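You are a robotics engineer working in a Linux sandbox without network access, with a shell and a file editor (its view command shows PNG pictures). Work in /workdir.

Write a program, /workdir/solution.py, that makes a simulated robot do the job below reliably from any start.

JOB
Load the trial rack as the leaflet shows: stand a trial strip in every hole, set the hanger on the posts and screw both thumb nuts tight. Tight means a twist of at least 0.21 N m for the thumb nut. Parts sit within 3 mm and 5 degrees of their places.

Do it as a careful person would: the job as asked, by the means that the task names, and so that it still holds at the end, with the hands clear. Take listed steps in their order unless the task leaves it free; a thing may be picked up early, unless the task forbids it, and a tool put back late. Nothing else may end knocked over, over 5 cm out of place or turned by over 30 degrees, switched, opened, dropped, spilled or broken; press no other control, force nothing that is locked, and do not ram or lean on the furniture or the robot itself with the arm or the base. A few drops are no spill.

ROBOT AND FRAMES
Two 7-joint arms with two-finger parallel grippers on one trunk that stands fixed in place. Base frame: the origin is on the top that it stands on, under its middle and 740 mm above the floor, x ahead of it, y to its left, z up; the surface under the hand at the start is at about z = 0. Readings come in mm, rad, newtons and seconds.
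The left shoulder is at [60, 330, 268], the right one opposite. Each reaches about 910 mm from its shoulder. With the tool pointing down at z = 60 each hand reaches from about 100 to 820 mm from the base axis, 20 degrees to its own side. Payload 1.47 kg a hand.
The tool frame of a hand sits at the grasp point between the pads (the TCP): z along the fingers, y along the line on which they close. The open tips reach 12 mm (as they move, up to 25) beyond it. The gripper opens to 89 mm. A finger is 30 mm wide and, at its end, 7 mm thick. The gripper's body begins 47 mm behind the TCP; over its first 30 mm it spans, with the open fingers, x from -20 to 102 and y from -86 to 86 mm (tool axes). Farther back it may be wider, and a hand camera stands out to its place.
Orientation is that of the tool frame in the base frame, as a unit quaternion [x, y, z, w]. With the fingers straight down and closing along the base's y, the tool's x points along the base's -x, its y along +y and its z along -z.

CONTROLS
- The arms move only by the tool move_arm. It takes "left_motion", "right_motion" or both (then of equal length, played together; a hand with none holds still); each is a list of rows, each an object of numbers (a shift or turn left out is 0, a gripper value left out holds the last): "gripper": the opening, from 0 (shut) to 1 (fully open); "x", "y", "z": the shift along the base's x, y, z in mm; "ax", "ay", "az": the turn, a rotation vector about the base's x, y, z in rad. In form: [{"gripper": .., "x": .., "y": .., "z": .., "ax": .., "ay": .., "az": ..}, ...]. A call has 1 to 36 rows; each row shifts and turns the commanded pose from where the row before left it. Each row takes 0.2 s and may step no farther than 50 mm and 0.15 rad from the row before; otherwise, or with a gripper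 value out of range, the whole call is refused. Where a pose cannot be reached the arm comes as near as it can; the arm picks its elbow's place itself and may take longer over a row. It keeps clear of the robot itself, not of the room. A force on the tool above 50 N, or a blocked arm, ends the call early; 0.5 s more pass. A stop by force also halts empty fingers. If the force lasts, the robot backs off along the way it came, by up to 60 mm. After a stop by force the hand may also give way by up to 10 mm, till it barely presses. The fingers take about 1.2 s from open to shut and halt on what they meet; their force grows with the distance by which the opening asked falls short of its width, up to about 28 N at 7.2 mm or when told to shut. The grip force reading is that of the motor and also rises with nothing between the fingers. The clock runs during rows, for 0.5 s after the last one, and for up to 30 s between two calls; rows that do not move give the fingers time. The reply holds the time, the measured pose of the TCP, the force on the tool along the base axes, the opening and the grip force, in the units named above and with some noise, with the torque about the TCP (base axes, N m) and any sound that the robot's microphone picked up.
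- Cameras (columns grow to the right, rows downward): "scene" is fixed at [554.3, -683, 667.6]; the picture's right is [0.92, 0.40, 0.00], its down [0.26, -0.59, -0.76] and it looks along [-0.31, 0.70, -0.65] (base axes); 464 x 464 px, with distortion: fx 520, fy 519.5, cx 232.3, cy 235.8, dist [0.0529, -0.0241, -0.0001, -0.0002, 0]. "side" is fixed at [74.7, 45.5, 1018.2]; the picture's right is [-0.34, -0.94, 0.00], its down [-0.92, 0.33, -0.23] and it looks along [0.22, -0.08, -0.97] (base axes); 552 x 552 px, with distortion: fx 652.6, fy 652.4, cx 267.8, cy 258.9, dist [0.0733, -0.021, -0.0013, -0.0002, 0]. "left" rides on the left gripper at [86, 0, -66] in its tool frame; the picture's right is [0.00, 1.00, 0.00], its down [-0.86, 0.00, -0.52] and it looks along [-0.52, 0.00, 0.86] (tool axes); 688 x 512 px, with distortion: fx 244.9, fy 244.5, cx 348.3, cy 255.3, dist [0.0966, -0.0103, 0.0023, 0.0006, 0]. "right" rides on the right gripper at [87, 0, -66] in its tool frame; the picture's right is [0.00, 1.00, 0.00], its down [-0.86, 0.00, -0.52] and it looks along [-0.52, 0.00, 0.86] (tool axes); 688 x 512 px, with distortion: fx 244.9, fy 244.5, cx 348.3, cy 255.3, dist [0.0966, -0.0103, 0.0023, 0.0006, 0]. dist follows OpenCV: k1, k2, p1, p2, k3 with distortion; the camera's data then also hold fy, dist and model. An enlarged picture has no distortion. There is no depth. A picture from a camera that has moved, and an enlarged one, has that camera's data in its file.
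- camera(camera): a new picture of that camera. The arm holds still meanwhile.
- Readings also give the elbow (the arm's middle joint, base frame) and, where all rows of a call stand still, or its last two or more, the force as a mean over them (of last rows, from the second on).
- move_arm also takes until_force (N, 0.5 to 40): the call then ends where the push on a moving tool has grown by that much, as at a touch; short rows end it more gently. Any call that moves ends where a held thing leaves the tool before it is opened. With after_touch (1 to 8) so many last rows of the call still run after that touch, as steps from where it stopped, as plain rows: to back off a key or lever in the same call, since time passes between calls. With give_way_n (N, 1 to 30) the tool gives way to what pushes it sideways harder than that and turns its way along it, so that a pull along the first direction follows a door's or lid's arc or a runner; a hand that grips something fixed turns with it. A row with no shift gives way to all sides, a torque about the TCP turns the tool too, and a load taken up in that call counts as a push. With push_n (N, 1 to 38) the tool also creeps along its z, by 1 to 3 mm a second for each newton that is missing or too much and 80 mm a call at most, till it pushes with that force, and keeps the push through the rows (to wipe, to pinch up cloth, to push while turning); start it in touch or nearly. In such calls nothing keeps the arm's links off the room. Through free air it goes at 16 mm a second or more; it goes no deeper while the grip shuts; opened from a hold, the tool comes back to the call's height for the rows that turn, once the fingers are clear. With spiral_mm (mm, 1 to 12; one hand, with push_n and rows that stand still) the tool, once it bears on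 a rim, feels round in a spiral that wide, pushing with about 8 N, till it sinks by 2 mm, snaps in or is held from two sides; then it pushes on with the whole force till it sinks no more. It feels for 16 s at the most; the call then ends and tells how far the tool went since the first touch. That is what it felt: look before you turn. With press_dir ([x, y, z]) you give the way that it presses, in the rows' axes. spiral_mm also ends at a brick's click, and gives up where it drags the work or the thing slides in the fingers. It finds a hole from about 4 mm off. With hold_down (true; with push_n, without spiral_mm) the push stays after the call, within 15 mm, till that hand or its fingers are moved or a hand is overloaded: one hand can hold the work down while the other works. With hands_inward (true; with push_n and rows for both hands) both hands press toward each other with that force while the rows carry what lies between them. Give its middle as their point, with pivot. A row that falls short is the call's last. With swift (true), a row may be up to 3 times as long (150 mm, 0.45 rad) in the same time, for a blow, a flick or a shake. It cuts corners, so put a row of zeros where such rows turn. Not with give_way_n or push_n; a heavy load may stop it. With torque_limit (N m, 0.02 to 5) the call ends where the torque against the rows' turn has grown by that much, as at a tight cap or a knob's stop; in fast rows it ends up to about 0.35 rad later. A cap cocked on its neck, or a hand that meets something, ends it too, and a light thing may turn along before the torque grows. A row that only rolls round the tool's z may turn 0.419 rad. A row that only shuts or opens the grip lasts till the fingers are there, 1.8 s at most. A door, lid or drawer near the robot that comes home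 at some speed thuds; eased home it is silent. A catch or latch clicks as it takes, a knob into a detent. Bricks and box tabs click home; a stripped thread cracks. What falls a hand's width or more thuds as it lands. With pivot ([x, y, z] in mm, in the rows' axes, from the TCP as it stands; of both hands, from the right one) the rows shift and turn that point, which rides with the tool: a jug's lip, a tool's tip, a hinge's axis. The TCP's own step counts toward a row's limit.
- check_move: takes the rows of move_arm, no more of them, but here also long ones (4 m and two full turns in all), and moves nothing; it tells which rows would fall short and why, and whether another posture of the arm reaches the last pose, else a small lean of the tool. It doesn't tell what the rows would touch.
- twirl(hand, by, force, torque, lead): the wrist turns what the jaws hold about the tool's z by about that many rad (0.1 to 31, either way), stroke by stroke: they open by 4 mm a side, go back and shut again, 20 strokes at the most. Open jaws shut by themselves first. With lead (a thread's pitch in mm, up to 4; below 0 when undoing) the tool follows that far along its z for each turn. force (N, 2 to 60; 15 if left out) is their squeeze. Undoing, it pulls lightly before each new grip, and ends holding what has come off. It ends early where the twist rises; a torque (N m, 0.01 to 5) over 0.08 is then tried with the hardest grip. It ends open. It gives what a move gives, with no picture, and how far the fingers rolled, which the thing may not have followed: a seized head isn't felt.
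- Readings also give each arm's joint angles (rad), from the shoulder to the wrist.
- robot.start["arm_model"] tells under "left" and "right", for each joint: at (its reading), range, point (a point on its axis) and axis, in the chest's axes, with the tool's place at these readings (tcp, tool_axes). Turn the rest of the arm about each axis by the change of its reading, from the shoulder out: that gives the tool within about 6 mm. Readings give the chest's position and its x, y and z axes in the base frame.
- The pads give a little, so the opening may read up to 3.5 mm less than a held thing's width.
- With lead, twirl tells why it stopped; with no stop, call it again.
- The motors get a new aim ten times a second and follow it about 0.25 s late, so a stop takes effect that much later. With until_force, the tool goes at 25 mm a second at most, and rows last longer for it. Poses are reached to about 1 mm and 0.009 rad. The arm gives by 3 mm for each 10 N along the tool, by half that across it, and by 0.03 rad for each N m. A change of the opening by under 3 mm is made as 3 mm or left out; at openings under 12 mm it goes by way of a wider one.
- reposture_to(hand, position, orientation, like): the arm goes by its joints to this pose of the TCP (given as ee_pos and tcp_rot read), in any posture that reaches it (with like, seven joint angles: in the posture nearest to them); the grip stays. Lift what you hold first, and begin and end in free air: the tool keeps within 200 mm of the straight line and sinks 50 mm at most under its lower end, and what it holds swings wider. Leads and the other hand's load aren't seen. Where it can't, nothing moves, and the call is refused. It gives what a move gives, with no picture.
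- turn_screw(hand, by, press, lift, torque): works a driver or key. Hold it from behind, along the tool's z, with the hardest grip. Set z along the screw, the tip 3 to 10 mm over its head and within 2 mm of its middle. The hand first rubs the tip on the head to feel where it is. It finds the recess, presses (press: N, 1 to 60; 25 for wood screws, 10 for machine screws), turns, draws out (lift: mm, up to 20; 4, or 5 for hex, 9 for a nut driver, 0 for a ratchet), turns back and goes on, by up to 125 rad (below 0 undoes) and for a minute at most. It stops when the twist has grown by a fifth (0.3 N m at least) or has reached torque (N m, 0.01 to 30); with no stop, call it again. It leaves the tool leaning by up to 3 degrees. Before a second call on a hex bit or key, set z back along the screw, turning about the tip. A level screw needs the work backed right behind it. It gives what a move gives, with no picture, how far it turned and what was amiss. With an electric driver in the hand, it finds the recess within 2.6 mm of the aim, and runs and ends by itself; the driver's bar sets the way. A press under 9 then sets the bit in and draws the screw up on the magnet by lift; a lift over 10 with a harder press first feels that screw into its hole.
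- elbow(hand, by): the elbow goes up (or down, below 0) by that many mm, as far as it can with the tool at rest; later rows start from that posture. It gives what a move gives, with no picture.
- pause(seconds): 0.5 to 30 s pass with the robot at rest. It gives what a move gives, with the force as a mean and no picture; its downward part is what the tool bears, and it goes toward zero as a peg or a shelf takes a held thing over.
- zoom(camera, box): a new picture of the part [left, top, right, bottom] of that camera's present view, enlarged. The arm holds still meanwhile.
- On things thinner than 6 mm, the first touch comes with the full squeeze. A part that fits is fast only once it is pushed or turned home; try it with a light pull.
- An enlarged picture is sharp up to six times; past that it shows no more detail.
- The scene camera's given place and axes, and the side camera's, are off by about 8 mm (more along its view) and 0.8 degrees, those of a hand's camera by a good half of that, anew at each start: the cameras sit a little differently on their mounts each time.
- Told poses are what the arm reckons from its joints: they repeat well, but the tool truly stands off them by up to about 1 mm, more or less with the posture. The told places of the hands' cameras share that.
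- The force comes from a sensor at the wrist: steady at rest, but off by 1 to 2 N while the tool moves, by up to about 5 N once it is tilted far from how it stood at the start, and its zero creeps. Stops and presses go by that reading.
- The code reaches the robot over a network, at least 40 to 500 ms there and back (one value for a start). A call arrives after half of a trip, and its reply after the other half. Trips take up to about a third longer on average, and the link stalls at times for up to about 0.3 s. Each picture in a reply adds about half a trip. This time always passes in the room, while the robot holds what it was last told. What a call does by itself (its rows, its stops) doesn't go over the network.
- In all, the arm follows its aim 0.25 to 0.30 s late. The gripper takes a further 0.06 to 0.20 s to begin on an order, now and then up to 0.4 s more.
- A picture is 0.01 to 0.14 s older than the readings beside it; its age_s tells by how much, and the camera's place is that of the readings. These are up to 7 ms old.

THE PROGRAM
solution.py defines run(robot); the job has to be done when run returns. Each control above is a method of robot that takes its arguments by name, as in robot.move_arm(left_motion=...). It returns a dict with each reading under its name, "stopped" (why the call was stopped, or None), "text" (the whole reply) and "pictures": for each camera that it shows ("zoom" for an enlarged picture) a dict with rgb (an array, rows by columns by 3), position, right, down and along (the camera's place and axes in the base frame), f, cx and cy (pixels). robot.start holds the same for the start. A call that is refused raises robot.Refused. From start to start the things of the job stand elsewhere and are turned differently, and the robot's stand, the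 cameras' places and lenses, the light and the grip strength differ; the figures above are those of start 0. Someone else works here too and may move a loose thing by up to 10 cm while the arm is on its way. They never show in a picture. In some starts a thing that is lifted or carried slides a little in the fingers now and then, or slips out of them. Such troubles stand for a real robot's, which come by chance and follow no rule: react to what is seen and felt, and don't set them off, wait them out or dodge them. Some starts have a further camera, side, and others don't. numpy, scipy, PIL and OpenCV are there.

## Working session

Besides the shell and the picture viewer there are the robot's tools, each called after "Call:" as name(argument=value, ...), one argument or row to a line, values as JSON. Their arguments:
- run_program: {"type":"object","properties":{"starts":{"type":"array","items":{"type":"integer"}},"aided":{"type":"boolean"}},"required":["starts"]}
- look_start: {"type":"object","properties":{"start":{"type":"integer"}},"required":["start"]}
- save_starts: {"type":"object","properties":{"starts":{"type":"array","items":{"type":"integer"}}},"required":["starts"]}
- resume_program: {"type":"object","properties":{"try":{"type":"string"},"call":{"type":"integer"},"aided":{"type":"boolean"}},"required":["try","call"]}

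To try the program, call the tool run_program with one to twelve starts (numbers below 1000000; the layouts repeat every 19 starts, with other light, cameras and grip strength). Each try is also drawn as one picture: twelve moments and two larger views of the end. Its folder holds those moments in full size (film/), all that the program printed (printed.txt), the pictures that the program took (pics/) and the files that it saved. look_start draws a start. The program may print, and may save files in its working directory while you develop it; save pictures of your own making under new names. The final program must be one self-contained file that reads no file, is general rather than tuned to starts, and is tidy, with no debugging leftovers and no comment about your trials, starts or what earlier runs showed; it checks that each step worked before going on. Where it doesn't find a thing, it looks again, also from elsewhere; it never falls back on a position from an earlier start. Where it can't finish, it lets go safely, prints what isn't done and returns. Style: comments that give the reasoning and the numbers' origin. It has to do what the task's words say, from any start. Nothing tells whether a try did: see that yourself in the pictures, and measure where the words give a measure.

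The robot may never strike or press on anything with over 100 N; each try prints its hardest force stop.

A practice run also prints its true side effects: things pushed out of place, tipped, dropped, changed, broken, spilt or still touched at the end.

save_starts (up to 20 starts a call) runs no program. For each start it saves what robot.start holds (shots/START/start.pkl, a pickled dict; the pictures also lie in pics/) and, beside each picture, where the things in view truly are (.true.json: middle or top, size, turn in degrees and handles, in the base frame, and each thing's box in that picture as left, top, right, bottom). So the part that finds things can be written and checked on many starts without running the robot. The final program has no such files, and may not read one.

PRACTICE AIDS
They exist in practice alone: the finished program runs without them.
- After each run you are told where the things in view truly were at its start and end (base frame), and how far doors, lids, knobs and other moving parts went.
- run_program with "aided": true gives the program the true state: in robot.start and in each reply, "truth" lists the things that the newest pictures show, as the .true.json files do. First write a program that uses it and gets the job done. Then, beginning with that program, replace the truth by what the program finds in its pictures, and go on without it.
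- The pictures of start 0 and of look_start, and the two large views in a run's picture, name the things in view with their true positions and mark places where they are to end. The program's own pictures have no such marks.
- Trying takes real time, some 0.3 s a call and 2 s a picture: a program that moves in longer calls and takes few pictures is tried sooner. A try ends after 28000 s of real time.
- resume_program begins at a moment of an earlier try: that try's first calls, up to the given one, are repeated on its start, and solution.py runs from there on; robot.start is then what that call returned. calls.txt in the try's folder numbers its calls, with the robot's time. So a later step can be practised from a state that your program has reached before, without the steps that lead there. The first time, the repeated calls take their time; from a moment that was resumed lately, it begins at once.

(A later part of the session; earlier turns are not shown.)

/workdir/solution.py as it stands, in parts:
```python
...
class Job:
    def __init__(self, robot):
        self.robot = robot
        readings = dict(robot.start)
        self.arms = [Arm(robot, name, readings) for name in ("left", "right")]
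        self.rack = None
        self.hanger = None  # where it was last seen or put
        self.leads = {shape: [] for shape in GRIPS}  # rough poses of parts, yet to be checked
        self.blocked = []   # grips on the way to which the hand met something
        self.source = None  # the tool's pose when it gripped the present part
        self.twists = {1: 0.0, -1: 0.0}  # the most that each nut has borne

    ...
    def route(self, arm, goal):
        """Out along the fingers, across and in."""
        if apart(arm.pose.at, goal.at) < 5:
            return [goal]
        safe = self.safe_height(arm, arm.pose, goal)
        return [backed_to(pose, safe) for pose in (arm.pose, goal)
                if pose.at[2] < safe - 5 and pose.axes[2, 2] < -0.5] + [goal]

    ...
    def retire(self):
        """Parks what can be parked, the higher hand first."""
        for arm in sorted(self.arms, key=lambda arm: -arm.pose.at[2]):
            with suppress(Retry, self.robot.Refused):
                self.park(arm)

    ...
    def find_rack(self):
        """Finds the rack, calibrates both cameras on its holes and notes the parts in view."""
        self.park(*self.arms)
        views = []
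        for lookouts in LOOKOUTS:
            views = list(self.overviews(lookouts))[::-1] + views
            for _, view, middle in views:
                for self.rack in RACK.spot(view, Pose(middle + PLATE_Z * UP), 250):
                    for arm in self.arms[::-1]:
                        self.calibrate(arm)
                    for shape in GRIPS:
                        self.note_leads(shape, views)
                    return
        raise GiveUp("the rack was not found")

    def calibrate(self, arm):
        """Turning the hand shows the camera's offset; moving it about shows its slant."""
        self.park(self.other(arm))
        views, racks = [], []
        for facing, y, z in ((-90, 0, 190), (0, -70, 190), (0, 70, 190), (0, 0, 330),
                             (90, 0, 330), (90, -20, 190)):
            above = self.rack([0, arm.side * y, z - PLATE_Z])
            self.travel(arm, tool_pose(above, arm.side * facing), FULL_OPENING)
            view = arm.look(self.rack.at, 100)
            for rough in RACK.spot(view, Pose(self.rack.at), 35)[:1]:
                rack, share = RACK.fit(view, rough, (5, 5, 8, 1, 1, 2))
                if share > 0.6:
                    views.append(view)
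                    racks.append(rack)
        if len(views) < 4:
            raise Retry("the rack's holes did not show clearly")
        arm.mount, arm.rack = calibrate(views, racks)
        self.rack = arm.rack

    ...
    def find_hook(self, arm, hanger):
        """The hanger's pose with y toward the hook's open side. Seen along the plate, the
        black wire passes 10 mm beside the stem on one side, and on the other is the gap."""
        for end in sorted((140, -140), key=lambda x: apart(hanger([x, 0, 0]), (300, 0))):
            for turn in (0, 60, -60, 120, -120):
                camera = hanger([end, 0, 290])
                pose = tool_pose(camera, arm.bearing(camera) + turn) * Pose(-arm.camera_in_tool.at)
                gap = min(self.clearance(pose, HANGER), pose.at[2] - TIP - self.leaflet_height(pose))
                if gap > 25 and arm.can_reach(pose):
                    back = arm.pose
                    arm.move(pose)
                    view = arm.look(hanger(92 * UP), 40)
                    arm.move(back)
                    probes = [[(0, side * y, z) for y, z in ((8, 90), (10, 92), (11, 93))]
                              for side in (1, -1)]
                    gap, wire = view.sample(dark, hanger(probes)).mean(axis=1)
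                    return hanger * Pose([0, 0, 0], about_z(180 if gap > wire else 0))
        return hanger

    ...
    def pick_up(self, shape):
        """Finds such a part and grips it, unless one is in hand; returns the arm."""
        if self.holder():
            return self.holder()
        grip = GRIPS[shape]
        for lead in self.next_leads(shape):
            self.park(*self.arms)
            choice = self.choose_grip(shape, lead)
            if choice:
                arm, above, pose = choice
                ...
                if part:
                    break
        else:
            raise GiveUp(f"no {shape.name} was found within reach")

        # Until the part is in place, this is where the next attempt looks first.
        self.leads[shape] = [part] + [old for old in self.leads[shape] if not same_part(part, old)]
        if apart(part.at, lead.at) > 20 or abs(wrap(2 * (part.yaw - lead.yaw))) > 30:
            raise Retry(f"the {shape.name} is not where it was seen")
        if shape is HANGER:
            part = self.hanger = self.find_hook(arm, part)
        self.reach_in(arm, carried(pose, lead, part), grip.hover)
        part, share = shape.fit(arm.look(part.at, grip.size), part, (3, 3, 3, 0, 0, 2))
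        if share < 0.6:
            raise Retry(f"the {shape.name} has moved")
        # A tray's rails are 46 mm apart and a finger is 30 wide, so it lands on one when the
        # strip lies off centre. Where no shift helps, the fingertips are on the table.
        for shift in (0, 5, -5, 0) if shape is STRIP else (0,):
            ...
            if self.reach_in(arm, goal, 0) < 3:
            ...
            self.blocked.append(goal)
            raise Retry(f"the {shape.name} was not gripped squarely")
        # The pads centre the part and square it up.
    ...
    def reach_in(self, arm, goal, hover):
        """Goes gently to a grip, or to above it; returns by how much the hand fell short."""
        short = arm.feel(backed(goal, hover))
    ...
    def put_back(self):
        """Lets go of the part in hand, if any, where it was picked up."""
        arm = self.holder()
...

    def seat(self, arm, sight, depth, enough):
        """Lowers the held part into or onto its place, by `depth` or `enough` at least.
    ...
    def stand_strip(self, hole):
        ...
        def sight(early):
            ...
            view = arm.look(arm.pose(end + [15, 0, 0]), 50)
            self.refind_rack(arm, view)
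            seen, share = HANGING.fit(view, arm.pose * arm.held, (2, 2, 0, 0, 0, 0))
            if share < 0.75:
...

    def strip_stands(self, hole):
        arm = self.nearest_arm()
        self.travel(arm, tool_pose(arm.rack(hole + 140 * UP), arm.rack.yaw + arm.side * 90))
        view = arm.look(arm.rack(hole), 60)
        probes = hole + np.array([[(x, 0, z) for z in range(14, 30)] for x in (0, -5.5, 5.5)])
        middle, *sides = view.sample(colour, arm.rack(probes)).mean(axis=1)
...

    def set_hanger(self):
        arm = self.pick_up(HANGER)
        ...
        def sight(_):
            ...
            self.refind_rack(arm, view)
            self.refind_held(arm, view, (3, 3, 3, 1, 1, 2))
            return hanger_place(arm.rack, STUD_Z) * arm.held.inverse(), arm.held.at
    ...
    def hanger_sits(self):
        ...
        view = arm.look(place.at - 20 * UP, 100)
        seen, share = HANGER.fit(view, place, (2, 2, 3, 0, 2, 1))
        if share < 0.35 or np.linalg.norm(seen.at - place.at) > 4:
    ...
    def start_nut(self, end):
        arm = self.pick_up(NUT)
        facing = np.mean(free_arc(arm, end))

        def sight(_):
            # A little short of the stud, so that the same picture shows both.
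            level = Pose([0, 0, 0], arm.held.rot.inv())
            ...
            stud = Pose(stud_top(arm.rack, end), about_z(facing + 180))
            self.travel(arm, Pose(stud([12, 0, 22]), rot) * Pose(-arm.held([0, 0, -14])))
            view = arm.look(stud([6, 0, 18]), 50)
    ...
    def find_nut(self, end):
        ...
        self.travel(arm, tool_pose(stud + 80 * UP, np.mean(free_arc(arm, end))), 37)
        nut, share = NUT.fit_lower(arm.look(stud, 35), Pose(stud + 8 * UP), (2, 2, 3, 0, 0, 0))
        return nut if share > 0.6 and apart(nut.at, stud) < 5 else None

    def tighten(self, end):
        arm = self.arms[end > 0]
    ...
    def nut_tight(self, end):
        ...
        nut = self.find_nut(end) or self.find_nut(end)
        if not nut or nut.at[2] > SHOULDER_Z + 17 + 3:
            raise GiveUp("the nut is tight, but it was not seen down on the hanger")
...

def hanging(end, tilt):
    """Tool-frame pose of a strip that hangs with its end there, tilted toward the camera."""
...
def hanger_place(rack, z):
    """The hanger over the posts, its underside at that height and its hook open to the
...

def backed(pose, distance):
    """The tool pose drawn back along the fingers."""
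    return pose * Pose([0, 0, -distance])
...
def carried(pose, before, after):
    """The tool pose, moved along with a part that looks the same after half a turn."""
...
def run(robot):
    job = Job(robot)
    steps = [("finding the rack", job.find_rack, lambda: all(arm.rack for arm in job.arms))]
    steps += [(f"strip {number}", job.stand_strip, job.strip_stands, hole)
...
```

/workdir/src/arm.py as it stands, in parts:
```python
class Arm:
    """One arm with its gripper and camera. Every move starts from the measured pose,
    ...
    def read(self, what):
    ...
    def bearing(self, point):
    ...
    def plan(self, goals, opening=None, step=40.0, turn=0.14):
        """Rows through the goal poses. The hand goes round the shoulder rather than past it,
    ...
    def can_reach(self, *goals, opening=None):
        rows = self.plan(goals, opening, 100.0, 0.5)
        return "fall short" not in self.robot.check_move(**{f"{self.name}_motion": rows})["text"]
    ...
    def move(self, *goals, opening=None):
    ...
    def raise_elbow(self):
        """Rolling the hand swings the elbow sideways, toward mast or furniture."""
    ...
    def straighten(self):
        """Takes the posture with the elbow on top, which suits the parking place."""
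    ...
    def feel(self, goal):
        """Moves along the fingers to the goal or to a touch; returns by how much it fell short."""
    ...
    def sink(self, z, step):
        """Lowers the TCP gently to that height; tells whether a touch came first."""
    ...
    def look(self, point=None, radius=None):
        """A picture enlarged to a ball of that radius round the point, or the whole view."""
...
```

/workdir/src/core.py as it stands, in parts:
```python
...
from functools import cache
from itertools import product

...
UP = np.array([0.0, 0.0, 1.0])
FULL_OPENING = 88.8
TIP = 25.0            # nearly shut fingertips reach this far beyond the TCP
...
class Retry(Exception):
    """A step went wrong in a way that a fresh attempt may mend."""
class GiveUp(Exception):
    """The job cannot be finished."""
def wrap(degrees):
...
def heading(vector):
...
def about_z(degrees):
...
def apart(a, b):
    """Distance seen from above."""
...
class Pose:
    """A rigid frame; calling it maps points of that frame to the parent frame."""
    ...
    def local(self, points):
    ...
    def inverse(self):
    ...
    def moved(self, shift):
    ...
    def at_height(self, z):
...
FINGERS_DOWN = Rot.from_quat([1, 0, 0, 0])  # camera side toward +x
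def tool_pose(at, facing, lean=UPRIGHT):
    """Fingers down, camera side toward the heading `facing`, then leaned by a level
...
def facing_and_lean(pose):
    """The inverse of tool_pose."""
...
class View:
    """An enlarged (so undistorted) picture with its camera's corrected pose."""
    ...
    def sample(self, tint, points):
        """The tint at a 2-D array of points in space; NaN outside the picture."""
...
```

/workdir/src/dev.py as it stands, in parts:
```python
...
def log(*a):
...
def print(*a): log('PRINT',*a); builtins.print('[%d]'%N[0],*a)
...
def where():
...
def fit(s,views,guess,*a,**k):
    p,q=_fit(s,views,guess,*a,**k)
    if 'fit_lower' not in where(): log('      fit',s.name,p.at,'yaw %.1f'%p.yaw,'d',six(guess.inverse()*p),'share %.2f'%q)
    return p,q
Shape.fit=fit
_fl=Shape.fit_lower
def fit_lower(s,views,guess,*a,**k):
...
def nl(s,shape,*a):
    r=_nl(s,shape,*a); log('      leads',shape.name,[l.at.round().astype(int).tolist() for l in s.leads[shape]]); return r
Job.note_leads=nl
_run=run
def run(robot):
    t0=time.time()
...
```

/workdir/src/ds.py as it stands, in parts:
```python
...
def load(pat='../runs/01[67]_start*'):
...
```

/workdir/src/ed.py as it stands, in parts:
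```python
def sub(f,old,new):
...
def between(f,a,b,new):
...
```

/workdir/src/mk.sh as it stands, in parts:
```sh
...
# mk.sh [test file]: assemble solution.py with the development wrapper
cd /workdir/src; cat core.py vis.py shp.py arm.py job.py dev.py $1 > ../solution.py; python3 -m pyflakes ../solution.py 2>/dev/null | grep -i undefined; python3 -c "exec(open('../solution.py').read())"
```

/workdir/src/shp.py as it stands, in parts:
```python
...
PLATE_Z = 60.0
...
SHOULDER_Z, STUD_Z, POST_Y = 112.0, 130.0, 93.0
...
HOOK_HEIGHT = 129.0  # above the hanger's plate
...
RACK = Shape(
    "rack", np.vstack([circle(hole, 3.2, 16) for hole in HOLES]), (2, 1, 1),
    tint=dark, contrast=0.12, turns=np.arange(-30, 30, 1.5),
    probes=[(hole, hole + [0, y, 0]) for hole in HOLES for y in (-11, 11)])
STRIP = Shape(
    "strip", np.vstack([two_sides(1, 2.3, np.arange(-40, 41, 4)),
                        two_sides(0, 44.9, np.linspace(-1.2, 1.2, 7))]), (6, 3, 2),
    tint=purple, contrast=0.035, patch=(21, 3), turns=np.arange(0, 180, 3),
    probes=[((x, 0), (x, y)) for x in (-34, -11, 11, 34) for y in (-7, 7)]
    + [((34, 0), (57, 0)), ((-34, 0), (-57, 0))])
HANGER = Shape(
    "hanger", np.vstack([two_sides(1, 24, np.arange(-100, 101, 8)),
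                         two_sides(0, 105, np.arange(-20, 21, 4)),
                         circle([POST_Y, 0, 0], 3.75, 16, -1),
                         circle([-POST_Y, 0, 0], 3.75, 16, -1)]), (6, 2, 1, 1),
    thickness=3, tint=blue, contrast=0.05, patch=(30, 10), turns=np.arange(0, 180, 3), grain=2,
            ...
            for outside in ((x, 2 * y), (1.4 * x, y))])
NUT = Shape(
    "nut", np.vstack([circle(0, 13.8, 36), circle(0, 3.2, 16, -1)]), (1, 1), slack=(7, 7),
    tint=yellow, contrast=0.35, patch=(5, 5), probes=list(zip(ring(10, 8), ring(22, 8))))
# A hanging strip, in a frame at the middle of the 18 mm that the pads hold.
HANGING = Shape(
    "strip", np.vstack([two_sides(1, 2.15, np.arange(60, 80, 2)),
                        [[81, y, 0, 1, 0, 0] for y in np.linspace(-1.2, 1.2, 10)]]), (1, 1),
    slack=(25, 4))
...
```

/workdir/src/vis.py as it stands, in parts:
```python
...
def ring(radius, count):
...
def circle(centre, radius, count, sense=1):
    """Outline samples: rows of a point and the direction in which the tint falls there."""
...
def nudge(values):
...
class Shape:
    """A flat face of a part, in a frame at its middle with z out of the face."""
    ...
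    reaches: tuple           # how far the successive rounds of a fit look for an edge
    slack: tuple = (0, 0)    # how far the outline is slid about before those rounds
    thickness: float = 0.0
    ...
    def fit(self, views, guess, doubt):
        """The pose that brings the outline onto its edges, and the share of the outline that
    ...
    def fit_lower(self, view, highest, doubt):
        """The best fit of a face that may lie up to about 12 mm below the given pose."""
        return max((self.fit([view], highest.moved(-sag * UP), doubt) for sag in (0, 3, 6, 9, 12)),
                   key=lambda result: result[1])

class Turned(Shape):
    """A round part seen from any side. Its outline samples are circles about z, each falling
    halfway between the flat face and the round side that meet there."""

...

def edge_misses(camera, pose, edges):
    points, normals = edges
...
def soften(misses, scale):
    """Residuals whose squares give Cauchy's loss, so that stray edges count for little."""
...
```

```bash
cd /workdir/src; cat > e.py <<'EOF'
from ed import *
f='shp.py'
between(f,"NUT = Shape(","# A hanging strip",'''# A thumb nut, in a frame at its middle: a wheel 10 mm thick over a hub of 4 mm, and the bore.
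NUT = Turned(
    "nut", np.vstack([circle(z * UP, radius, count, sense) + [0, 0, 0, 0, 0, np.sign(z)]
                      for z, radius, count, sense in ((7, 13.8, 36, 1), (-3, 13.8, 36, 1),
                                                      (-7, 7.5, 18, 1), (7, 3.2, 18, -1),
                                                      (-7, 3.2, 18, -1))]),
    (10, 5, 3, 2, 1, 1), least=0.37,
    tint=yellow, contrast=0.35, patch=(13, 13), probes=[(0 * UP, far) for far in ring(26, 12)])
''')
sub('vis.py','''    slack: tuple = (0, 0)''','''    least: float = 0.6       # the share of the outline that has to fit
    slack: tuple = (0, 0)''')
EOF
python3 e.py; cat > room.py <<'EOF'


def block(x, y, z):
    """Points through a box that is given by its ranges."""
    axes = [np.linspace(low, high, int((high - low) / 20) + 2) for low, high in (x, y, z)]
    return np.stack(np.meshgrid(*axes), axis=-1).reshape(-1, 3)


@cache
def hand_points(opening):
    """What the hand sweeps on its way in, in the tool frame: fingers, their links, body, camera,
    and the box opposite it. Measured in pictures that one hand took of the other."""
    finger = opening / 2 + 13
    return np.vstack([block((-15, 15), (-finger, finger), (-50, TIP)),
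                      block((-6, 6), (-finger - 39, finger + 39), (-260, -40)),
                      block((-22, 30), (-52, 52), (-85, -50)),
                      block((-38, 38), (-52, 52), (-260, -85)),
                      block((40, 108), (-14, 14), (-260, -72)),
                      block((-56, -38), (-16, 16), (-260, -82))])


WRIST = block((40, 110), (-40, 40), (-260, -200))  # with x toward the shoulder


def outside_box(points, half_x, half_y, top):
    """The least distance of the points from a box that stands on the table."""
    x, y, z = points.T
    return np.maximum(np.maximum(np.abs(x) - half_x, np.abs(y) - half_y), z - top).min()


def triangulate(views):
    """The points in space whose surroundings look alike in two of the views."""
    sift, matcher = cv2.SIFT_create(), cv2.BFMatcher(crossCheck=True)
    features = [sift.detectAndCompute(view.rgb.mean(axis=2).astype(np.uint8), None) for view in views]
    cameras = [view.lens @ np.c_[view.pose.axes, view.pose.local([0, 0, 0])] for view in views]
    for a, b in combinations(range(len(views)), 2):
        for match in matcher.match(features[a][1], features[b][1]):
            pixels = features[a][0][match.queryIdx].pt, features[b][0][match.trainIdx].pt
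            point = cv2.triangulatePoints(cameras[a], cameras[b], *pixels)[:, 0]
            ray = cameras[a] @ point
            if apart(ray / ray[2], pixels[0]) < 2:
                yield point[:3] / point[3]


class Room:
    """What the hands have to keep clear of."""

    LEAFLET_TOP = 285.0
    LEAFLET_RUN = 1 / np.tan(np.radians(60))  # its face slopes at 60 degrees

    def __init__(self):
        self.rack = None
        self.hanger = None          # where it was last seen or put
        self.foot = [0.0, 115.0]    # the leaflet's, as a line x(y) in the rack's frame
        self.rails = []             # the poses in which strips lay on their trays

    def measure_leaflet(self, views):
        """Until its print has been found, the leaflet is taken to stand right behind the trays."""
        x, y, z = self.rack.local(np.reshape(list(triangulate(views)), (-1, 3))).T
        z = z + PLATE_Z
        feet = x - z * self.LEAFLET_RUN
        likely = (z > 25) & (z < self.LEAFLET_TOP) & (feet > 60) & (feet < 350) & (np.abs(y) < 330)
        y, feet = y[likely], feet[likely]
        if len(feet) > 25:
            self.foot = least_squares(lambda line: soften(np.polyval(line, y) - feet, 3),
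                                      [0, np.median(feet)]).x

    def leaflet_gaps(self, points):
        x, y, z = self.rack.local(points).T
        ahead = np.polyval(self.foot, y) + (z + PLATE_Z) * self.LEAFLET_RUN - x
        return np.maximum(ahead / np.hypot(1, self.LEAFLET_RUN), z + PLATE_Z - self.LEAFLET_TOP)

    def gap(self, points, target):
        """How far points that reach for the target stay from nest, rack, mast, arm bases, hanger
        and leaflet."""
        at_rack = self.rack.local(points) + PLATE_Z * UP
        gaps = [outside_box(at_rack, 48, 125, 25), outside_box(at_rack, 31, 105, PLATE_Z),
                outside_box(at_rack, 24, 105, STUD_Z),
                outside_box(points, 55, 42, 115), outside_box(points, 20, 20, np.inf),
                np.hypot(points[:, 0] - 60, np.abs(points[:, 1]) - 330).min() - 55]
        if self.hanger and apart(self.hanger.at, target) > 10:
            at_hanger = self.hanger.local(points)
            gaps += [outside_box(at_hanger, 55, 8, 35), outside_box(at_hanger, 10, 21, HOOK_HEIGHT)]
        leaflet = self.leaflet_gaps(points)
        if self.leaflet_gaps(target) < 10:  # so it lies beside the leaflet, perhaps only 40 mm off
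            aside = self.rack.local(target)[1]
            leaflet = np.maximum(leaflet, np.sign(aside) * (at_rack[:, 1] - aside) + 40)
        return min(*gaps, leaflet.min())

    def rail_gap(self, points):
        """The same, roughly, for the trays' rails, which run 26 mm to either side of the middle
        of a strip."""
        low = points[points[:, 2] < points[:, 2].min() + 30]
        folded = [np.c_[np.abs(strip.local(low)[:, :2]) - [26, 0], low[:, 2]] for strip in self.rails]
        return outside_box(np.vstack(folded), 3, 45, 13) if folded else np.inf

    def safe_height(self, arm, goal):
        """At which the fingers, and what hangs from them, clear posts and hook; behind the rack,
        the leaflet too."""
        tops = [STUD_Z, HOOK_HEIGHT + (self.hanger.at[2] if self.hanger else 0)]
        ends = [pose([0, 0, -back]) for pose in (arm.pose, goal) for back in (0, 150)]
        if self.rack and self.rack.local(ends)[:, 0].max() > self.foot[1] - 50:
            tops.append(self.LEAFLET_TOP)
        hang = arm.held(arm.shape.outline[:, :3])[:, 2].max() if arm.held else 0
        return max(tops) + max(hang, TIP) + 25

    def is_loose(self, part):
        """Whether it lies in this workplace, and not in the rack."""
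        x, y, _ = np.abs(self.rack.local(part.at))
        return np.hypot(x, y) < 520 and (x > 31 or y > 105)
EOF
cat > job.py <<'EOF'


def leaning(at, facing, slant, way=0):
    """A tool pose that leans by `slant` toward the heading `way`, counted from the camera's side."""
    return tool_pose(at, facing, slant * about_z(facing + way).apply([0, 1, 0])[:2])


def backed(pose, distance):
    """The tool pose drawn back along the fingers."""
    return pose * Pose([0, 0, -distance])


def overhead(pose, z):
    """The tool pose drawn back to that height, with its lean eased to 25 degrees."""
    facing, lean = facing_and_lean(pose)
    steep = tool_pose(pose.at, facing, lean * 25 / max(25, np.linalg.norm(lean)))
    return backed(steep, (pose.at[2] - z) / steep.axes[2, 2])


def angle(a, b):
    return np.degrees(np.arccos(np.clip(np.dot(a, b), -1, 1)))


# The ways to grip each part, as (cost, tool pose). A degree of lean costs about 1.
def strip_grips(strip):
    """Across its middle, with the fingertips 5 mm below it."""
    for turn, (slant, way) in product((0, 180), [(0, 0), *product(range(10, 31, 5), (0, 90, 180, 270))]):
        yield slant, backed(leaning(strip.at, strip.yaw + turn, slant, way), 18)


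def hanger_grips(hanger):
    """By the square collar under the hook."""
    for turn, slant in product((90, 270), range(-30, 31, 5)):
        yield abs(slant), backed(leaning(hanger(68 * UP), hanger.yaw + turn, slant), 17)


def nut_grips(nut):
    """Across the wheel, as nearly along its axis as can be. The more the hand leans, the nearer
    the nut is to the fingers' lower corner, which keeps that corner off the table. Beside a wall
    the fingers, which are wider than the nut, can shift away from it."""
    axis = nut.axes[2]
    for facing in heading(axis) + np.arange(0, 360, 15):
        ahead, across, _ = about_z(facing).as_matrix().T
        for slant, shift in product(NUT_SLANTS, (0, 8, -8)):
            if abs(across @ axis) < 0.1 and (abs(slant) <= 20 or not shift):
                pose = leaning(nut.at + shift * ahead, facing, slant)
                yield (angle(axis, -pose.axes[2]) + 0.2 * abs(slant) + abs(shift),
                       pose * Pose([-slant / 5, 0, -20 - abs(slant) / 20]))


NUT_SLANTS = (-40, -30, -20, -10, 0, 10, 15, 20, 25, 30, 40)  # beyond 45 the camera meets the table
NUT_ATTITUDES = [Rot.identity(), FINGERS_DOWN,
                 *Rot.from_euler("yz", list(product((35, 90, 145), range(0, 360, 60))), degrees=True)]

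# height: of the part's frame where it is expected to lie. size: the radius that a picture of it
# needs. hover: the last look is from so far above the grip. opening: before the grip.
# widths: the openings that show a good grip.
Pick = namedtuple("Pick", "grips height size hover opening widths")
PICKS = {STRIP: Pick(strip_grips, 10, 65, 55, 15, (3.3, 6.5)),
         HANGER: Pick(hanger_grips, 3, 125, 85, 40, (14, 18)),
         NUT: Pick(nut_grips, 9, 35, 55, 40, (24, 30))}

# Rounds of TCP places (x, y, z) and facings for the left hand; mirrored for the right.
LOOKOUTS = [[(290, 420, 330, 90), (290, 170, 330, 90)],
            [(500, 330, 330, 90), (470, 110, 330, 90), (190, 110, 330, 90)],
            [(290, 420, 290, 0), (290, 230, 290, 0), (290, 60, 290, 0)]]


def viewpoints(target, cameras):
    """(cost, tool pose) for looking at the target from each (cost, camera place). A camera looks
    toward its fingers, and 54 degrees to either side."""
    for (cost, camera), turn in product(cameras, (0, 45, -45)):
        yield cost + abs(turn) / 15, tool_pose(camera, heading(camera - target) + turn) * Pose([-86, 0, 66])


def same_part(a, b):
    """Strips lie about 34 mm apart in their trays."""
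    return np.all(np.abs(a.local(b.at)[:2]) < [25, 14])


class Worker:
    """Gets about, finds parts and picks them up. One arm works while the other is parked."""

    def __init__(self, robot):
        self.robot = robot
        readings = dict(robot.start)
        self.arms = [Arm(robot, name, readings) for name in ("left", "right")]
        self.room = Room()
        self.leads = {shape: [] for shape in PICKS}  # rough poses of parts, yet to be checked
        self.failed_grips = []
        self.source = None  # the tool's pose when it gripped the present part

    def other(self, arm):
        return self.arms[arm is self.arms[0]]

    def holder(self):
        return next((arm for arm in self.arms if arm.held), None)

    def nearest_arm(self, point):
        arm = min(self.arms, key=lambda arm: apart(arm.pose.at, point))
        self.park(self.other(arm))
        return arm

    # ---- getting about

    def route(self, arm, goal):
        """Out along the fingers, across and in."""
        if apart(arm.pose.at, goal.at) < 5:
            return [goal]
        safe = self.room.safe_height(arm, goal)
        return [overhead(pose, safe) for pose in (arm.pose, goal)
                if pose.at[2] < safe - 10 and pose.axes[2, 2] < -0.5] + [goal]

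    def travel(self, arm, goal, opening=None):
        arm.move(*self.route(arm, goal), opening=opening)
        arm.raise_elbow()

    def park(self, *arms):
        for arm in arms:
            home = tool_pose([290, arm.side * 420, 330], arm.side * 90)
            if np.linalg.norm(arm.pose.at - home.at) > 30:
                self.travel(arm, home)
                arm.straighten()

    def retire(self):
        """Parks what can be parked, the higher hand first."""
        for arm in sorted(self.arms, key=lambda arm: -arm.pose.at[2]):
            with suppress(Retry, self.robot.Refused):
                self.park(arm)

    def choose(self, options, target, opening, arms):
        """The best (arm, tool pose) of the (cost, tool pose) options, or None. Costs are added for
        a narrow gap, for rolling the hand, and for a wrist that is far from the shoulder or, under
        212 mm, too near it to keep the elbow up."""
        ranked = []
        for (cost, pose), arm in product(options, arms):
            facing, lean = facing_and_lean(pose)
            wrist = backed(pose, 250).at
            roll, radius = abs(wrap(facing - arm.bearing(pose.at))), apart(wrist, arm.shoulder)
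            if roll > 168 or not 155 < radius < 750:
                continue
            inward = tool_pose(pose.at, arm.bearing(wrist) + 180, lean)
            gap = self.room.gap(np.vstack([pose(hand_points(opening)), inward(WRIST)]), target)
            if gap > 0:
                cost += np.interp(gap, (0, 8, 25), (30, 10, 0))
                cost += (roll + abs(wrap(facing - arm.side * 90))) / 60
                cost += np.interp(radius, (155, 205, 212, 750), (90, 45, 0, 27))
                ranked.append((cost, arm, pose))
        for _, arm, pose in sorted(ranked, key=lambda option: option[0])[:40]:
            self.park(self.other(arm))
            if arm.can_reach(*self.route(arm, pose), opening=opening):
                return arm, pose
        return None

    # ---- finding things

    def overviews(self, lookouts):
        """Yields the arm, a whole picture and the middle of the ground in it for each lookout."""
        for arm in self.arms:
            self.park(self.other(arm))
            for x, y, z, facing in lookouts:
                pose = tool_pose([x, arm.side * y, z], arm.side * facing)
                self.travel(arm, pose, FULL_OPENING)
                yield arm, arm.look(), pose([-30, 0, z])

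    def survey(self):
        """Finds the rack, calibrates both cameras on its holes and notes what else is in view."""
        self.park(*self.arms)
        overviews = []
        for lookouts in LOOKOUTS:
            overviews = list(self.overviews(lookouts))[::-1] + overviews
            self.room.rack = next((rack for _, view, middle in overviews for rack in
                                   RACK.spot(view, Pose(middle + PLATE_Z * UP), 250)), None)
            if self.room.rack:
                break
        else:
            raise GiveUp("the rack was not found")
        for arm in self.arms[::-1]:
            self.calibrate(arm)
        for arm, view, _ in overviews:
            view.pose = view.told * arm.mount
        self.room.measure_leaflet([view for _, view, _ in overviews])
        for shape in PICKS:
            self.note_leads(shape, overviews)

    def calibrate(self, arm):
        """Turning the hand shows the camera's offset; moving it about shows its slant."""
        self.park(self.other(arm))
        views, racks = [], []
        for facing, y, z in ((-90, 0, 190), (0, -70, 190), (0, 70, 190), (0, 0, 330),
                             (90, 0, 330), (90, -20, 190)):
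            above = self.room.rack([0, arm.side * y, z - PLATE_Z])
            self.travel(arm, tool_pose(above, arm.side * facing), FULL_OPENING)
            view = arm.look(self.room.rack.at, 100)
            for rough in RACK.spot(view, Pose(self.room.rack.at), 35)[:1]:
                rack, share = RACK.fit([view], rough, (5, 5, 8, 1, 1, 2))
                if share > RACK.least:
                    views.append(view)
                    racks.append(rack)
        if len(views) < 4:
            raise Retry("the rack's holes did not show clearly")
        arm.mount, arm.rack = calibrate(views, racks)
        self.room.rack = arm.rack

    def note_leads(self, shape, overviews):
        leads = self.leads[shape] = []
        for _, view, middle in overviews:
            for rough in shape.spot(view, Pose(middle + PICKS[shape].height * UP), 330):
                if self.room.is_loose(rough) and not any(same_part(lead, rough) for lead in leads):
                    leads.append(rough)
        if shape is STRIP:  # tray by tray, freeing the far end first
            leads.sort(key=lambda lead: (lead.at[1] > self.room.rack.at[1], -lead.at[0]))
        else:
            leads.sort(key=lambda lead: apart(lead.at, self.room.rack.at))
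        leads.sort(key=lambda lead: self.room.leaflet_gaps(lead.at) < 0)  # these may be print
        if shape is HANGER and leads:
            self.room.hanger = leads[0]

    def look_at(self, target, radius, cameras, arms):
        """A picture from the best of the (cost, camera place) options with a free line of sight,
        and the arm that took it; None if there is none."""
        cameras = [(cost, place) for cost, place in cameras
                   if self.room.gap(np.linspace(target, place, 30)[2:], target) > 12]
        choice = self.choose(viewpoints(target, cameras), target, FULL_OPENING, arms)
        if not choice:
            return None
        arm, pose = choice
        self.travel(arm, pose, FULL_OPENING)
        return arm, arm.look(target, radius)

    def inspect(self, shape, lead):
        """The exact pose of the part nearest to the lead, or None. Glare can spoil a picture, so
        up to three places are tried, well apart and higher than the leaflet. It takes two of them
        to tell which way up a nut lies."""
        pick, arms, views = PICKS[shape], self.arms, []
        needed, attitudes, tilt = (2, NUT_ATTITUDES, 40) if shape is NUT else (1, [Rot.identity()], 0)
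        cameras = [(radius / 10, lead.at_height(400).at + offset)
                   for radius in (85, 170, 255) for offset in ring(radius, 12)]
        while len(views) < 3 and (taken := self.look_at(lead.at, pick.size + 60, cameras, arms)):
            arm, view = taken
            arms, views = [arm], [view] + views
            cameras = [(cost, place) for cost, place in cameras if apart(place, view.pose.at) > 220]
            found = shape.spot(view, Pose(lead.at), 120) if len(views) >= needed else []
            for rough in sorted(found, key=lambda pose: apart(pose.at, lead.at)):
                part, share = best(shape.fit(views[:needed], Pose(rough.at, rough.rot * attitude),
                                             (10, 10, 10, tilt, tilt, 3)) for attitude in attitudes)
                # The part's picture on the leaflet would not fit near the table's height.
                if share > shape.least and abs(part.at[2] - 12) < 22 and self.room.is_loose(part):
                    return self.find_hook(arm, part) if shape is HANGER else levelled(part)
        return None

    def find_hook(self, arm, hanger):
        """The hanger's pose with y toward the hook's open side. Seen along the plate, the
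        black wire passes 10 mm beside the stem on one side, and on the other is the gap."""
        self.room.hanger = hanger
        cameras = [(abs(x) / 20, hanger([x, 0, 92 + 1.4 * abs(x)])) for x in (140, -140, 220, -220)]
        taken = self.look_at(hanger(92 * UP), 40, cameras, [arm])
        _, view = taken or self.look_at(hanger(92 * UP), 40, cameras, self.arms) or (None, None)
        if not view:
            return None
        probes = [[(0, side * y, z) for y, z in ((8, 90), (10, 92), (11, 93))] for side in (1, -1)]
        gap, wire = view.sample(dark, hanger(probes)).mean(axis=1)
        return hanger * Pose([0, 0, 0], about_z(180 if gap > wire else 0))

    def parts(self, shape):
        """Yields the parts found at the leads, with new leads from ever more lookouts. A part
        stays the first lead while it is worked on, since after a slip it tends to lie near there."""
        for lookouts in [()] + LOOKOUTS:
            if lookouts:
                self.note_leads(shape, self.overviews(lookouts))
            while leads := self.leads[shape]:
                if part := self.inspect(shape, leads.pop(0)):
                    leads[:] = [part] + [lead for lead in leads if not same_part(part, lead)]
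                    yield part
                    leads.pop(0)

    # ---- picking up

    def choose_grip(self, shape, part):
        """Grips like those that failed here cost more, and so do a nut's close to a tray's rail."""
        pick, options = PICKS[shape], []
        for cost, pose in pick.grips(part):
            for old in self.failed_grips:
                if apart(pose.at, old.at) < 20:
                    x, y, z = np.sum(pose.axes * old.axes, axis=1)
                    cost += 20 * (max(x, 0) ** 16 + y ** 16 + z ** 16)
            if shape is NUT:
                cost += np.interp(self.room.rail_gap(pose(hand_points(pick.opening))), (0, 10), (30, 0))
            options.append((cost, pose))
        return self.choose(options, part.at, pick.opening, self.arms)

    def pick_up(self, shape):
        """Finds such a part and grips it, unless one is in hand; returns the arm."""
        if self.holder():
            return self.holder()
        for part in self.parts(shape):
            if choice := self.choose_grip(shape, part):
                break
        else:
            raise GiveUp(f"no {shape.name} was found that could be picked up")
        pick, (arm, goal) = PICKS[shape], choice
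        grip = part.inverse() * goal
        self.travel(arm, overhead(goal, self.room.safe_height(arm, goal)), pick.opening)
        self.reach_in(arm, goal, pick.hover)
        part, share = shape.fit([arm.look(part.at, pick.size)], part, (3, 3, 3, 0, 0, 2 * (shape is not NUT)))
        if share < shape.least:
            self.failed_grips.append(goal)
            raise Retry(f"the {shape.name} is not where it was seen")
        # A tray's rails are 46 mm apart and a finger is 30 wide, so it lands on one when the
        # strip lies off centre. Where no shift helps, the fingertips are on the table.
        for shift in (0, 5, -5, 0) if shape is STRIP else (0,):
            goal = part * Pose([shift, 0, 0]) * grip
            arm.move(backed(goal, pick.hover - 5))
            if self.reach_in(arm, goal, 0) < 3:
                break
        if not pick.widths[0] < arm.grip(0) < pick.widths[1]:
            arm.grip(pick.opening)
            self.failed_grips.append(goal)
            raise Retry(f"the {shape.name} was not gripped squarely")
        # The pads centre the part and square it up.
        arm.held = Pose(arm.pose.local(part.at) * [1, 0, 1], grip.rot.inv())
        arm.shape, self.source = shape, goal
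        if shape is STRIP and part.at[2] > 10:
            self.room.rails.append(part)
        return arm

    def reach_in(self, arm, goal, hover):
        """Goes gently to a grip, or to above it; returns by how much the hand fell short."""
        short = arm.feel(backed(goal, hover))
        if short > 8:
            self.failed_grips.append(goal)
            raise Retry("the hand met something on its way down")
        return short

    def set_down(self, arm, pose):
        """Lowers the held part at that tool pose until it touches, and lets go."""
        self.park(self.other(arm))
        self.travel(arm, overhead(pose, self.room.safe_height(arm, pose)))
        self.reach_in(arm, pose.moved(20 * UP), 0)
        arm.sink(pose.at[2] - 12, 2)
        arm.grip(arm.read("opening") + 12)
        self.park(arm)

    def put_back(self):
        """Lets go of the part in hand, if any, where it was picked up."""
        if arm := self.holder():
            pose = self.source
            if arm.shape is HANGING:
                pose = tool_pose(pose.at + 65 * UP, arm.bearing(pose.at))
            self.set_down(arm, pose)

    def turn_over(self, arm):
        """Sets a nut that had fallen over down in front of the rack, as nearly upright as the hand
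        can. Leaning one way to grip and the other to let go turns it by 80 degrees: from its back
        to its side, or from there to where it rights itself."""
        spots = self.room.rack(np.array([(x, y, 14 - PLATE_Z) for x in (-130, -170) for y in (0, 70, -70)]))
        spots = [spot for spot in spots if all(apart(spot, lead.at) > 70 for lead in self.leads[NUT][1:])]
        poses = [leaning(spot, facing, slant) * Pose(-arm.held.at)
                 for spot, facing, slant in product(spots, range(0, 360, 20), NUT_SLANTS)]
        options = [(3 * angle((pose * arm.held).axes[2], UP), pose) for pose in poses]
        choice = self.choose(options, self.room.rack([-130, 0, 0]), PICKS[NUT].opening, [arm])
        if not choice:
            raise Retry("there was no room to turn the nut over")
        self.leads[NUT][0] = Pose(choice[1](arm.held.at))
        self.set_down(*choice)


def levelled(part):
    """A part that seems tilted by under 10 degrees lies flat, on one face or the other."""
    axis = part.axes[2] * np.sign(part.axes[2, 2])
    return Pose(part.at, Rot.from_rotvec(np.cross(axis, UP)) * part.rot) if angle(axis, UP) < 10 else part
EOF
python3 - <<'EOF'
s=open('old/job.py').read()
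body=s[s.index("    def seat("):s.index("def hanging(")]
helpers=s[s.index("def hanging("):s.index("def backed(")]
run=s[s.index("def run("):]
head='''class Job(Worker):
    """The steps of the leaflet, each with a check that it is done."""

    def __init__(self, robot):
        super().__init__(robot)
        self.twists = {1: 0.0, -1: 0.0}  # the most that the nut at each end has borne

'''
open('job.py','a').write("\n\n"+helpers+head+body+run)
from ed import *
f='job.py'
t=open(f).read()
for a,b in [("GRIPS[","PICKS["),("self.refind_rack(arm, view)","arm.refind_rack(view)"),("self.refind_held(arm, view,","arm.refind_held(view,"),("HANGING.fit(view,","HANGING.fit([view],"),("HANGER.fit(view,","HANGER.fit([view],"),("self.hanger","self.room.hanger"),("self.nearest_arm()","self.nearest_arm(self.room.rack.at)"),("job.find_rack","job.survey"),("[0, 0, -14]","[0, 0, -7]")]: t=t.replace(a,b)
open(f,'w').write(t)
between(f,"        probes = hole + np.array","    def set_hanger",'''        probes = hole + np.array([[(x, 0, z) for x in np.arange(-5, 5.1, 0.25)] for z in range(14, 30)])
        rows = view.sample(colour, arm.rack(probes))
        return np.median(np.linalg.norm(rows[:, 4:] - rows[:, :-4], axis=2).max(axis=1)) > 1.0

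''')
sub(f,'''    def strip_stands(self, hole):
''','''    def strip_stands(self, hole):
        """Above a filled hole the colour steps by 1.3 or more within a millimetre. The blurred
        image of a neighbour on the shiny plate makes 0.7 at most."""
''')
sub(f,'''        arm = self.pick_up(NUT)
''','''        arm = self.pick_up(NUT)
        if angle(arm.held.axes[2], -UP) > 27:
            self.turn_over(arm)
            raise Retry("the nut had to be set down for a better grip")
''')
between(f,"        nut, share = NUT.fit_lower","    def tighten",'''        nut, share = NUT.fit([arm.look(stud, 35)], Pose(stud - 5 * UP), (2, 2, 3, 0, 0, 0))
        return nut if share > NUT.least and apart(nut.at, stud) < 4 else None

''')
sub(f,"SHOULDER_Z + 17 + 3","SHOULDER_Z + HANGER.thickness + 7 + 3")
sub('core.py',"import product","import combinations, product")
between('vis.py',"        return max((self.fit","\n\nclass Turned","        return best(self.fit([view], highest.moved(-sag * UP), doubt) for sag in (0, 3, 6, 9, 12))\n")
sub('vis.py',"def edge_misses(","def best(fits):\n    return max(fits, key=lambda fit: fit[1])\n\n\ndef edge_misses(")
sub('arm.py','''        rows = self.plan(goals, opening, 100.0, 0.5)''','''        rows = self.plan(goals, None if self.held else opening, 100.0, 0.5)''')
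open('arm.py','a').write('''
    def refind_rack(self, view):
        """The rack has some play in its nest. A few of its holes in view are enough."""
        rack, share = RACK.fit([view], self.rack, (1, 1, 0, 0, 0, 0.3))
        if share > 0.15:
            self.rack = rack

    def refind_held(self, view, doubt):
        """A part settles a little as it is gripped, and may slide while it is carried. The fingers
        hide some of it."""
        part, share = self.shape.fit_lower(view, self.pose * self.held, doubt)
        if share < 0.75 * self.shape.least:
            raise Retry(f"the {self.shape.name} did not show clearly in the hand")
        self.held = self.pose.inverse() * part
''')
t=open('mk.sh').read().replace('arm.py job.py','arm.py room.py job.py'); open('mk.sh','w').write(t)
t=open('dev.py').read()
t=t.replace("    if 'fit_lower' not in where(): log(","    if 'best' not in where(): log(")
i=t.index('_fl=Shape'); j=t.index('_init=')
t=t[:i]+'''_best=best
def best(fits):
    F=sorted(fits,key=lambda f:-f[1]); p,q=F[0]; o=[f for f in F if angle(f[0].axes[2],p.axes[2])>20][:1]
    log('      best',p.at,'yaw %.1f tilt %.1f to %.0f share %.2f'%(p.yaw,angle(p.axes[2],UP),heading(p.axes[2]),q),*['next %.0f %.2f'%(angle(a.axes[2],UP),b) for a,b in o])
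    return p,q
'''+t[j:]
t=t.replace("for l in s.leads[shape]]); return r","for l in s.leads[shape]],s.room.foot); return r")
open('dev.py','w').write(t)
EOF
./mk.sh; python3 -m pyflakes ../solution.py | head
cat > g1.py <<'EOF'
import pickle,glob,json,time
exec(open('../solution.py').read().split('# ---------------- dev')[0])
import ds
np.set_printoptions(precision=0,suppress=True)
class R: pass
def setup(s):
    r=R(); r.start=pickle.load(open(f'../shots/{s}/start.pkl','rb')); r.check_move=lambda **k:{'text':''}
    d=[d for d in sorted(glob.glob('../runs/02[57]_start*')) if int(d.split('start')[1])%19==s][-1]
    L=ds.views(d[8:]); last={m['cam']:m for m in L}
    j=Job(r); j.park=lambda *a:0; j.room.rack=nudge(last['left']['rack'])
    O=[(None,View(dict(m,rgb=cv2.imread(m['file'])[...,::-1]),nudge(last[m['cam']]['mount'])),nudge(m['tool'])([-30,0,330])) for m in L[:4]][::-1]
    j.room.measure_leaflet([o[1] for o in O])
    T={}
    for f in glob.glob(f'../shots/{s}/pics/*.true.json'):
        for t in json.load(open(f))['things']: T[(t['name'],tuple(t['centre']))]=t
    j.room.rails=[Pose(k[1],about_z(t['yaw'])) for k,t in T.items() if 'strip' in k[0]]
    return j,T,O
if __name__=='__main__':
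  for s in range(19):
    j,T,O=setup(s); j.note_leads(NUT,O); t0=time.time()
    H=[Pose([*k[1][:2],3],about_z(t['yaw'])) for k,t in T.items() if 'hanger' in k[0]][0]; o=[]
    for k,t in T.items():
        sh=STRIP if 'strip' in k[0] else NUT if 'nut' in k[0] else HANGER
        j.room.hanger=hanger_place(j.room.rack,112) if sh is NUT else H
        p=Pose([*k[1][:2],{STRIP:15,NUT:7,HANGER:3}[sh]],about_z(0 if sh is NUT else t['yaw']))
        c=j.choose_grip(sh,p)
        if not c: o.append((k,'NONE')); continue
        f,le=facing_and_lean(c[1]); g=j.room.gap(c[1](hand_points(PICKS[sh].opening)),p.at); le=np.linalg.norm(le)
        if sh is not STRIP or le>16 or g<20 or c[0].side*k[1][1]<0: o.append('%s(%d,%d) %s f%d l%d g%d'%(sh.name[0],*k[1][:2],c[0].name[0],f,round(le),min(g,99)))
    print(s,'%.0f %.1f'%(j.room.foot[1],np.degrees(j.room.foot[0])),'%.0fs'%(time.time()-t0),[min(int(apart(l.at,k[1])) for k in T if 'nut' in k[0]) for l in j.leads[NUT]],*o,sep='|')
EOF
python3 g1.py
```

```text
0|150 3.6|1s|[0, 239, 102, 381, 3, 207]|s(454,-253) r f-87 l0 g16|h(124,-46) r f-13 l0 g39|n(217,-35) r f45 l0 g28|n(572,-225) r f-90 l15 g9
1|119 -0.3|1s|[0, 3, 399, 388, 402, 382, 379, 385, 469, 521]|s(402,220) l f95 l0 g2|s(385,-253) r f-89 l0 g18|h(169,-38) r f2 l0 g30|n(148,144) l f-45 l0 g39|n(109,-233) r f45 l25 g28
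2|134 0.7|2s|[1, 1, 300, 274, 330, 304, 359, 547, 597]|s(402,220) l f95 l0 g19|h(204,-51) r f-4 l0 g30|n(234,103) l f0 l0 g4|n(112,-82) r f0 l0 g19
3|155 2.3|1s|[1, 0, 165, 397]|h(188,-34) r f-50 l0 g63|n(474,5) r f-45 l0 g8|n(194,128) l f89 l0 g42
4|179 -3.4|1s|[1, 2, 166, 538]|h(201,-9) r f33 l0 g32|n(442,142) l f15 l0 g6|n(90,-157) r f-59 l10 g39
5|136 4.0|1s|[2, 2, 411, 460, 381, 507, 494, 545]|s(385,-253) r f-89 l0 g19|h(199,-34) r f4 l0 g30|n(107,-183) l f0 l0 g30|n(96,95) l f-90 l0 g15
6|161 -1.8|1s|[2, 0, 374, 406, 588]|h(230,-100) r f0 l0 g30|n(259,41) l f180 l0 g16|n(159,-91) r f0 l0 g48
7|174 0.8|1s|[0, 3, 222, 313]|h(251,37) l f0 l0 g30|n(196,195) l f75 l10 g44|n(489,-77) r f-165 l0 g15
8|140 5.6|2s|[1, 2, 149, 177, 213, 181, 484]|s(435,-203) r f-89 l0 g17|h(235,29) l f2 l0 g30|n(209,193) l f59 l10 g42|n(437,85) l f15 l0 g6
9|141 0.8|1s|[0, 115, 138, 3, 338]|h(113,-135) r f-72 l5 g49|n(599,234) l f90 l15 g9|n(460,-119) r f-165 l0 g5
10|175 -2.3|1s|[1, 2, 149, 187, 427]|h(205,54) l f-26 l0 g30|n(377,428) l f29 l0 g81|n(462,87) r f0 l0 g13
11|154 -2.4|1s|[4, 3, 463, 427, 487, 434, 470, 568, 619]|h(158,11) l f-2 l0 g30|n(129,209) r f0 l0 g20|n(40,-147) r f150 l10 g27
12|154 -3.5|1s|[4, 6, 359, 269, 398, 395, 203]|h(134,-104) r f-73 l0 g50|n(221,145) l f29 l0 g38|n(411,-284) r f0 l0 g55
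13|133 1.2|1s|[5, 2, 123, 142, 112, 236, 132, 158, 354]|h(131,-179) l f-5 l0 g42|n(169,10) l f15 l0 g33|n(392,-218) r f-45 l0 g3
14|143 1.7|1s|[1, 3, 427, 405, 465, 452, 583]|h(249,63) l f-2 l0 g30|n(183,269) r f15 l0 g20|n(140,49) l f0 l0 g29
15|166 -3.9|2s|[2, 4, 396, 338, 366, 481, 568]|h(171,-41) r f7 l0 g30|n(363,303) l f0 l0 g25|n(69,-163) l f0 l0 g40
16|166 -2.7|1s|[2, 3, 110, 141, 167, 381]|s(170,-359) r f-92 l25 g28|s(199,-358) r f-92 l20 g50|h(140,-55) r f0 l0 g30|n(69,-217) r f59 l25 g29|n(377,-177) r f-45 l0 g11
17|159 -4.8|1s|[1, 1, 248, 197, 272, 305, 400, 535]|h(176,-61) r f-1 l0 g30|n(407,34) l f-45 l0 g11|n(68,-180) l f15 l0 g26
18|184 -0.7|1s|[0, 2, 143, 237, 440]|h(183,-39) r f-22 l0 g30|n(428,-4) l f45 l0 g22|n(94,112) l f-90 l0 g24
python3.13: No module named pyflakes
```

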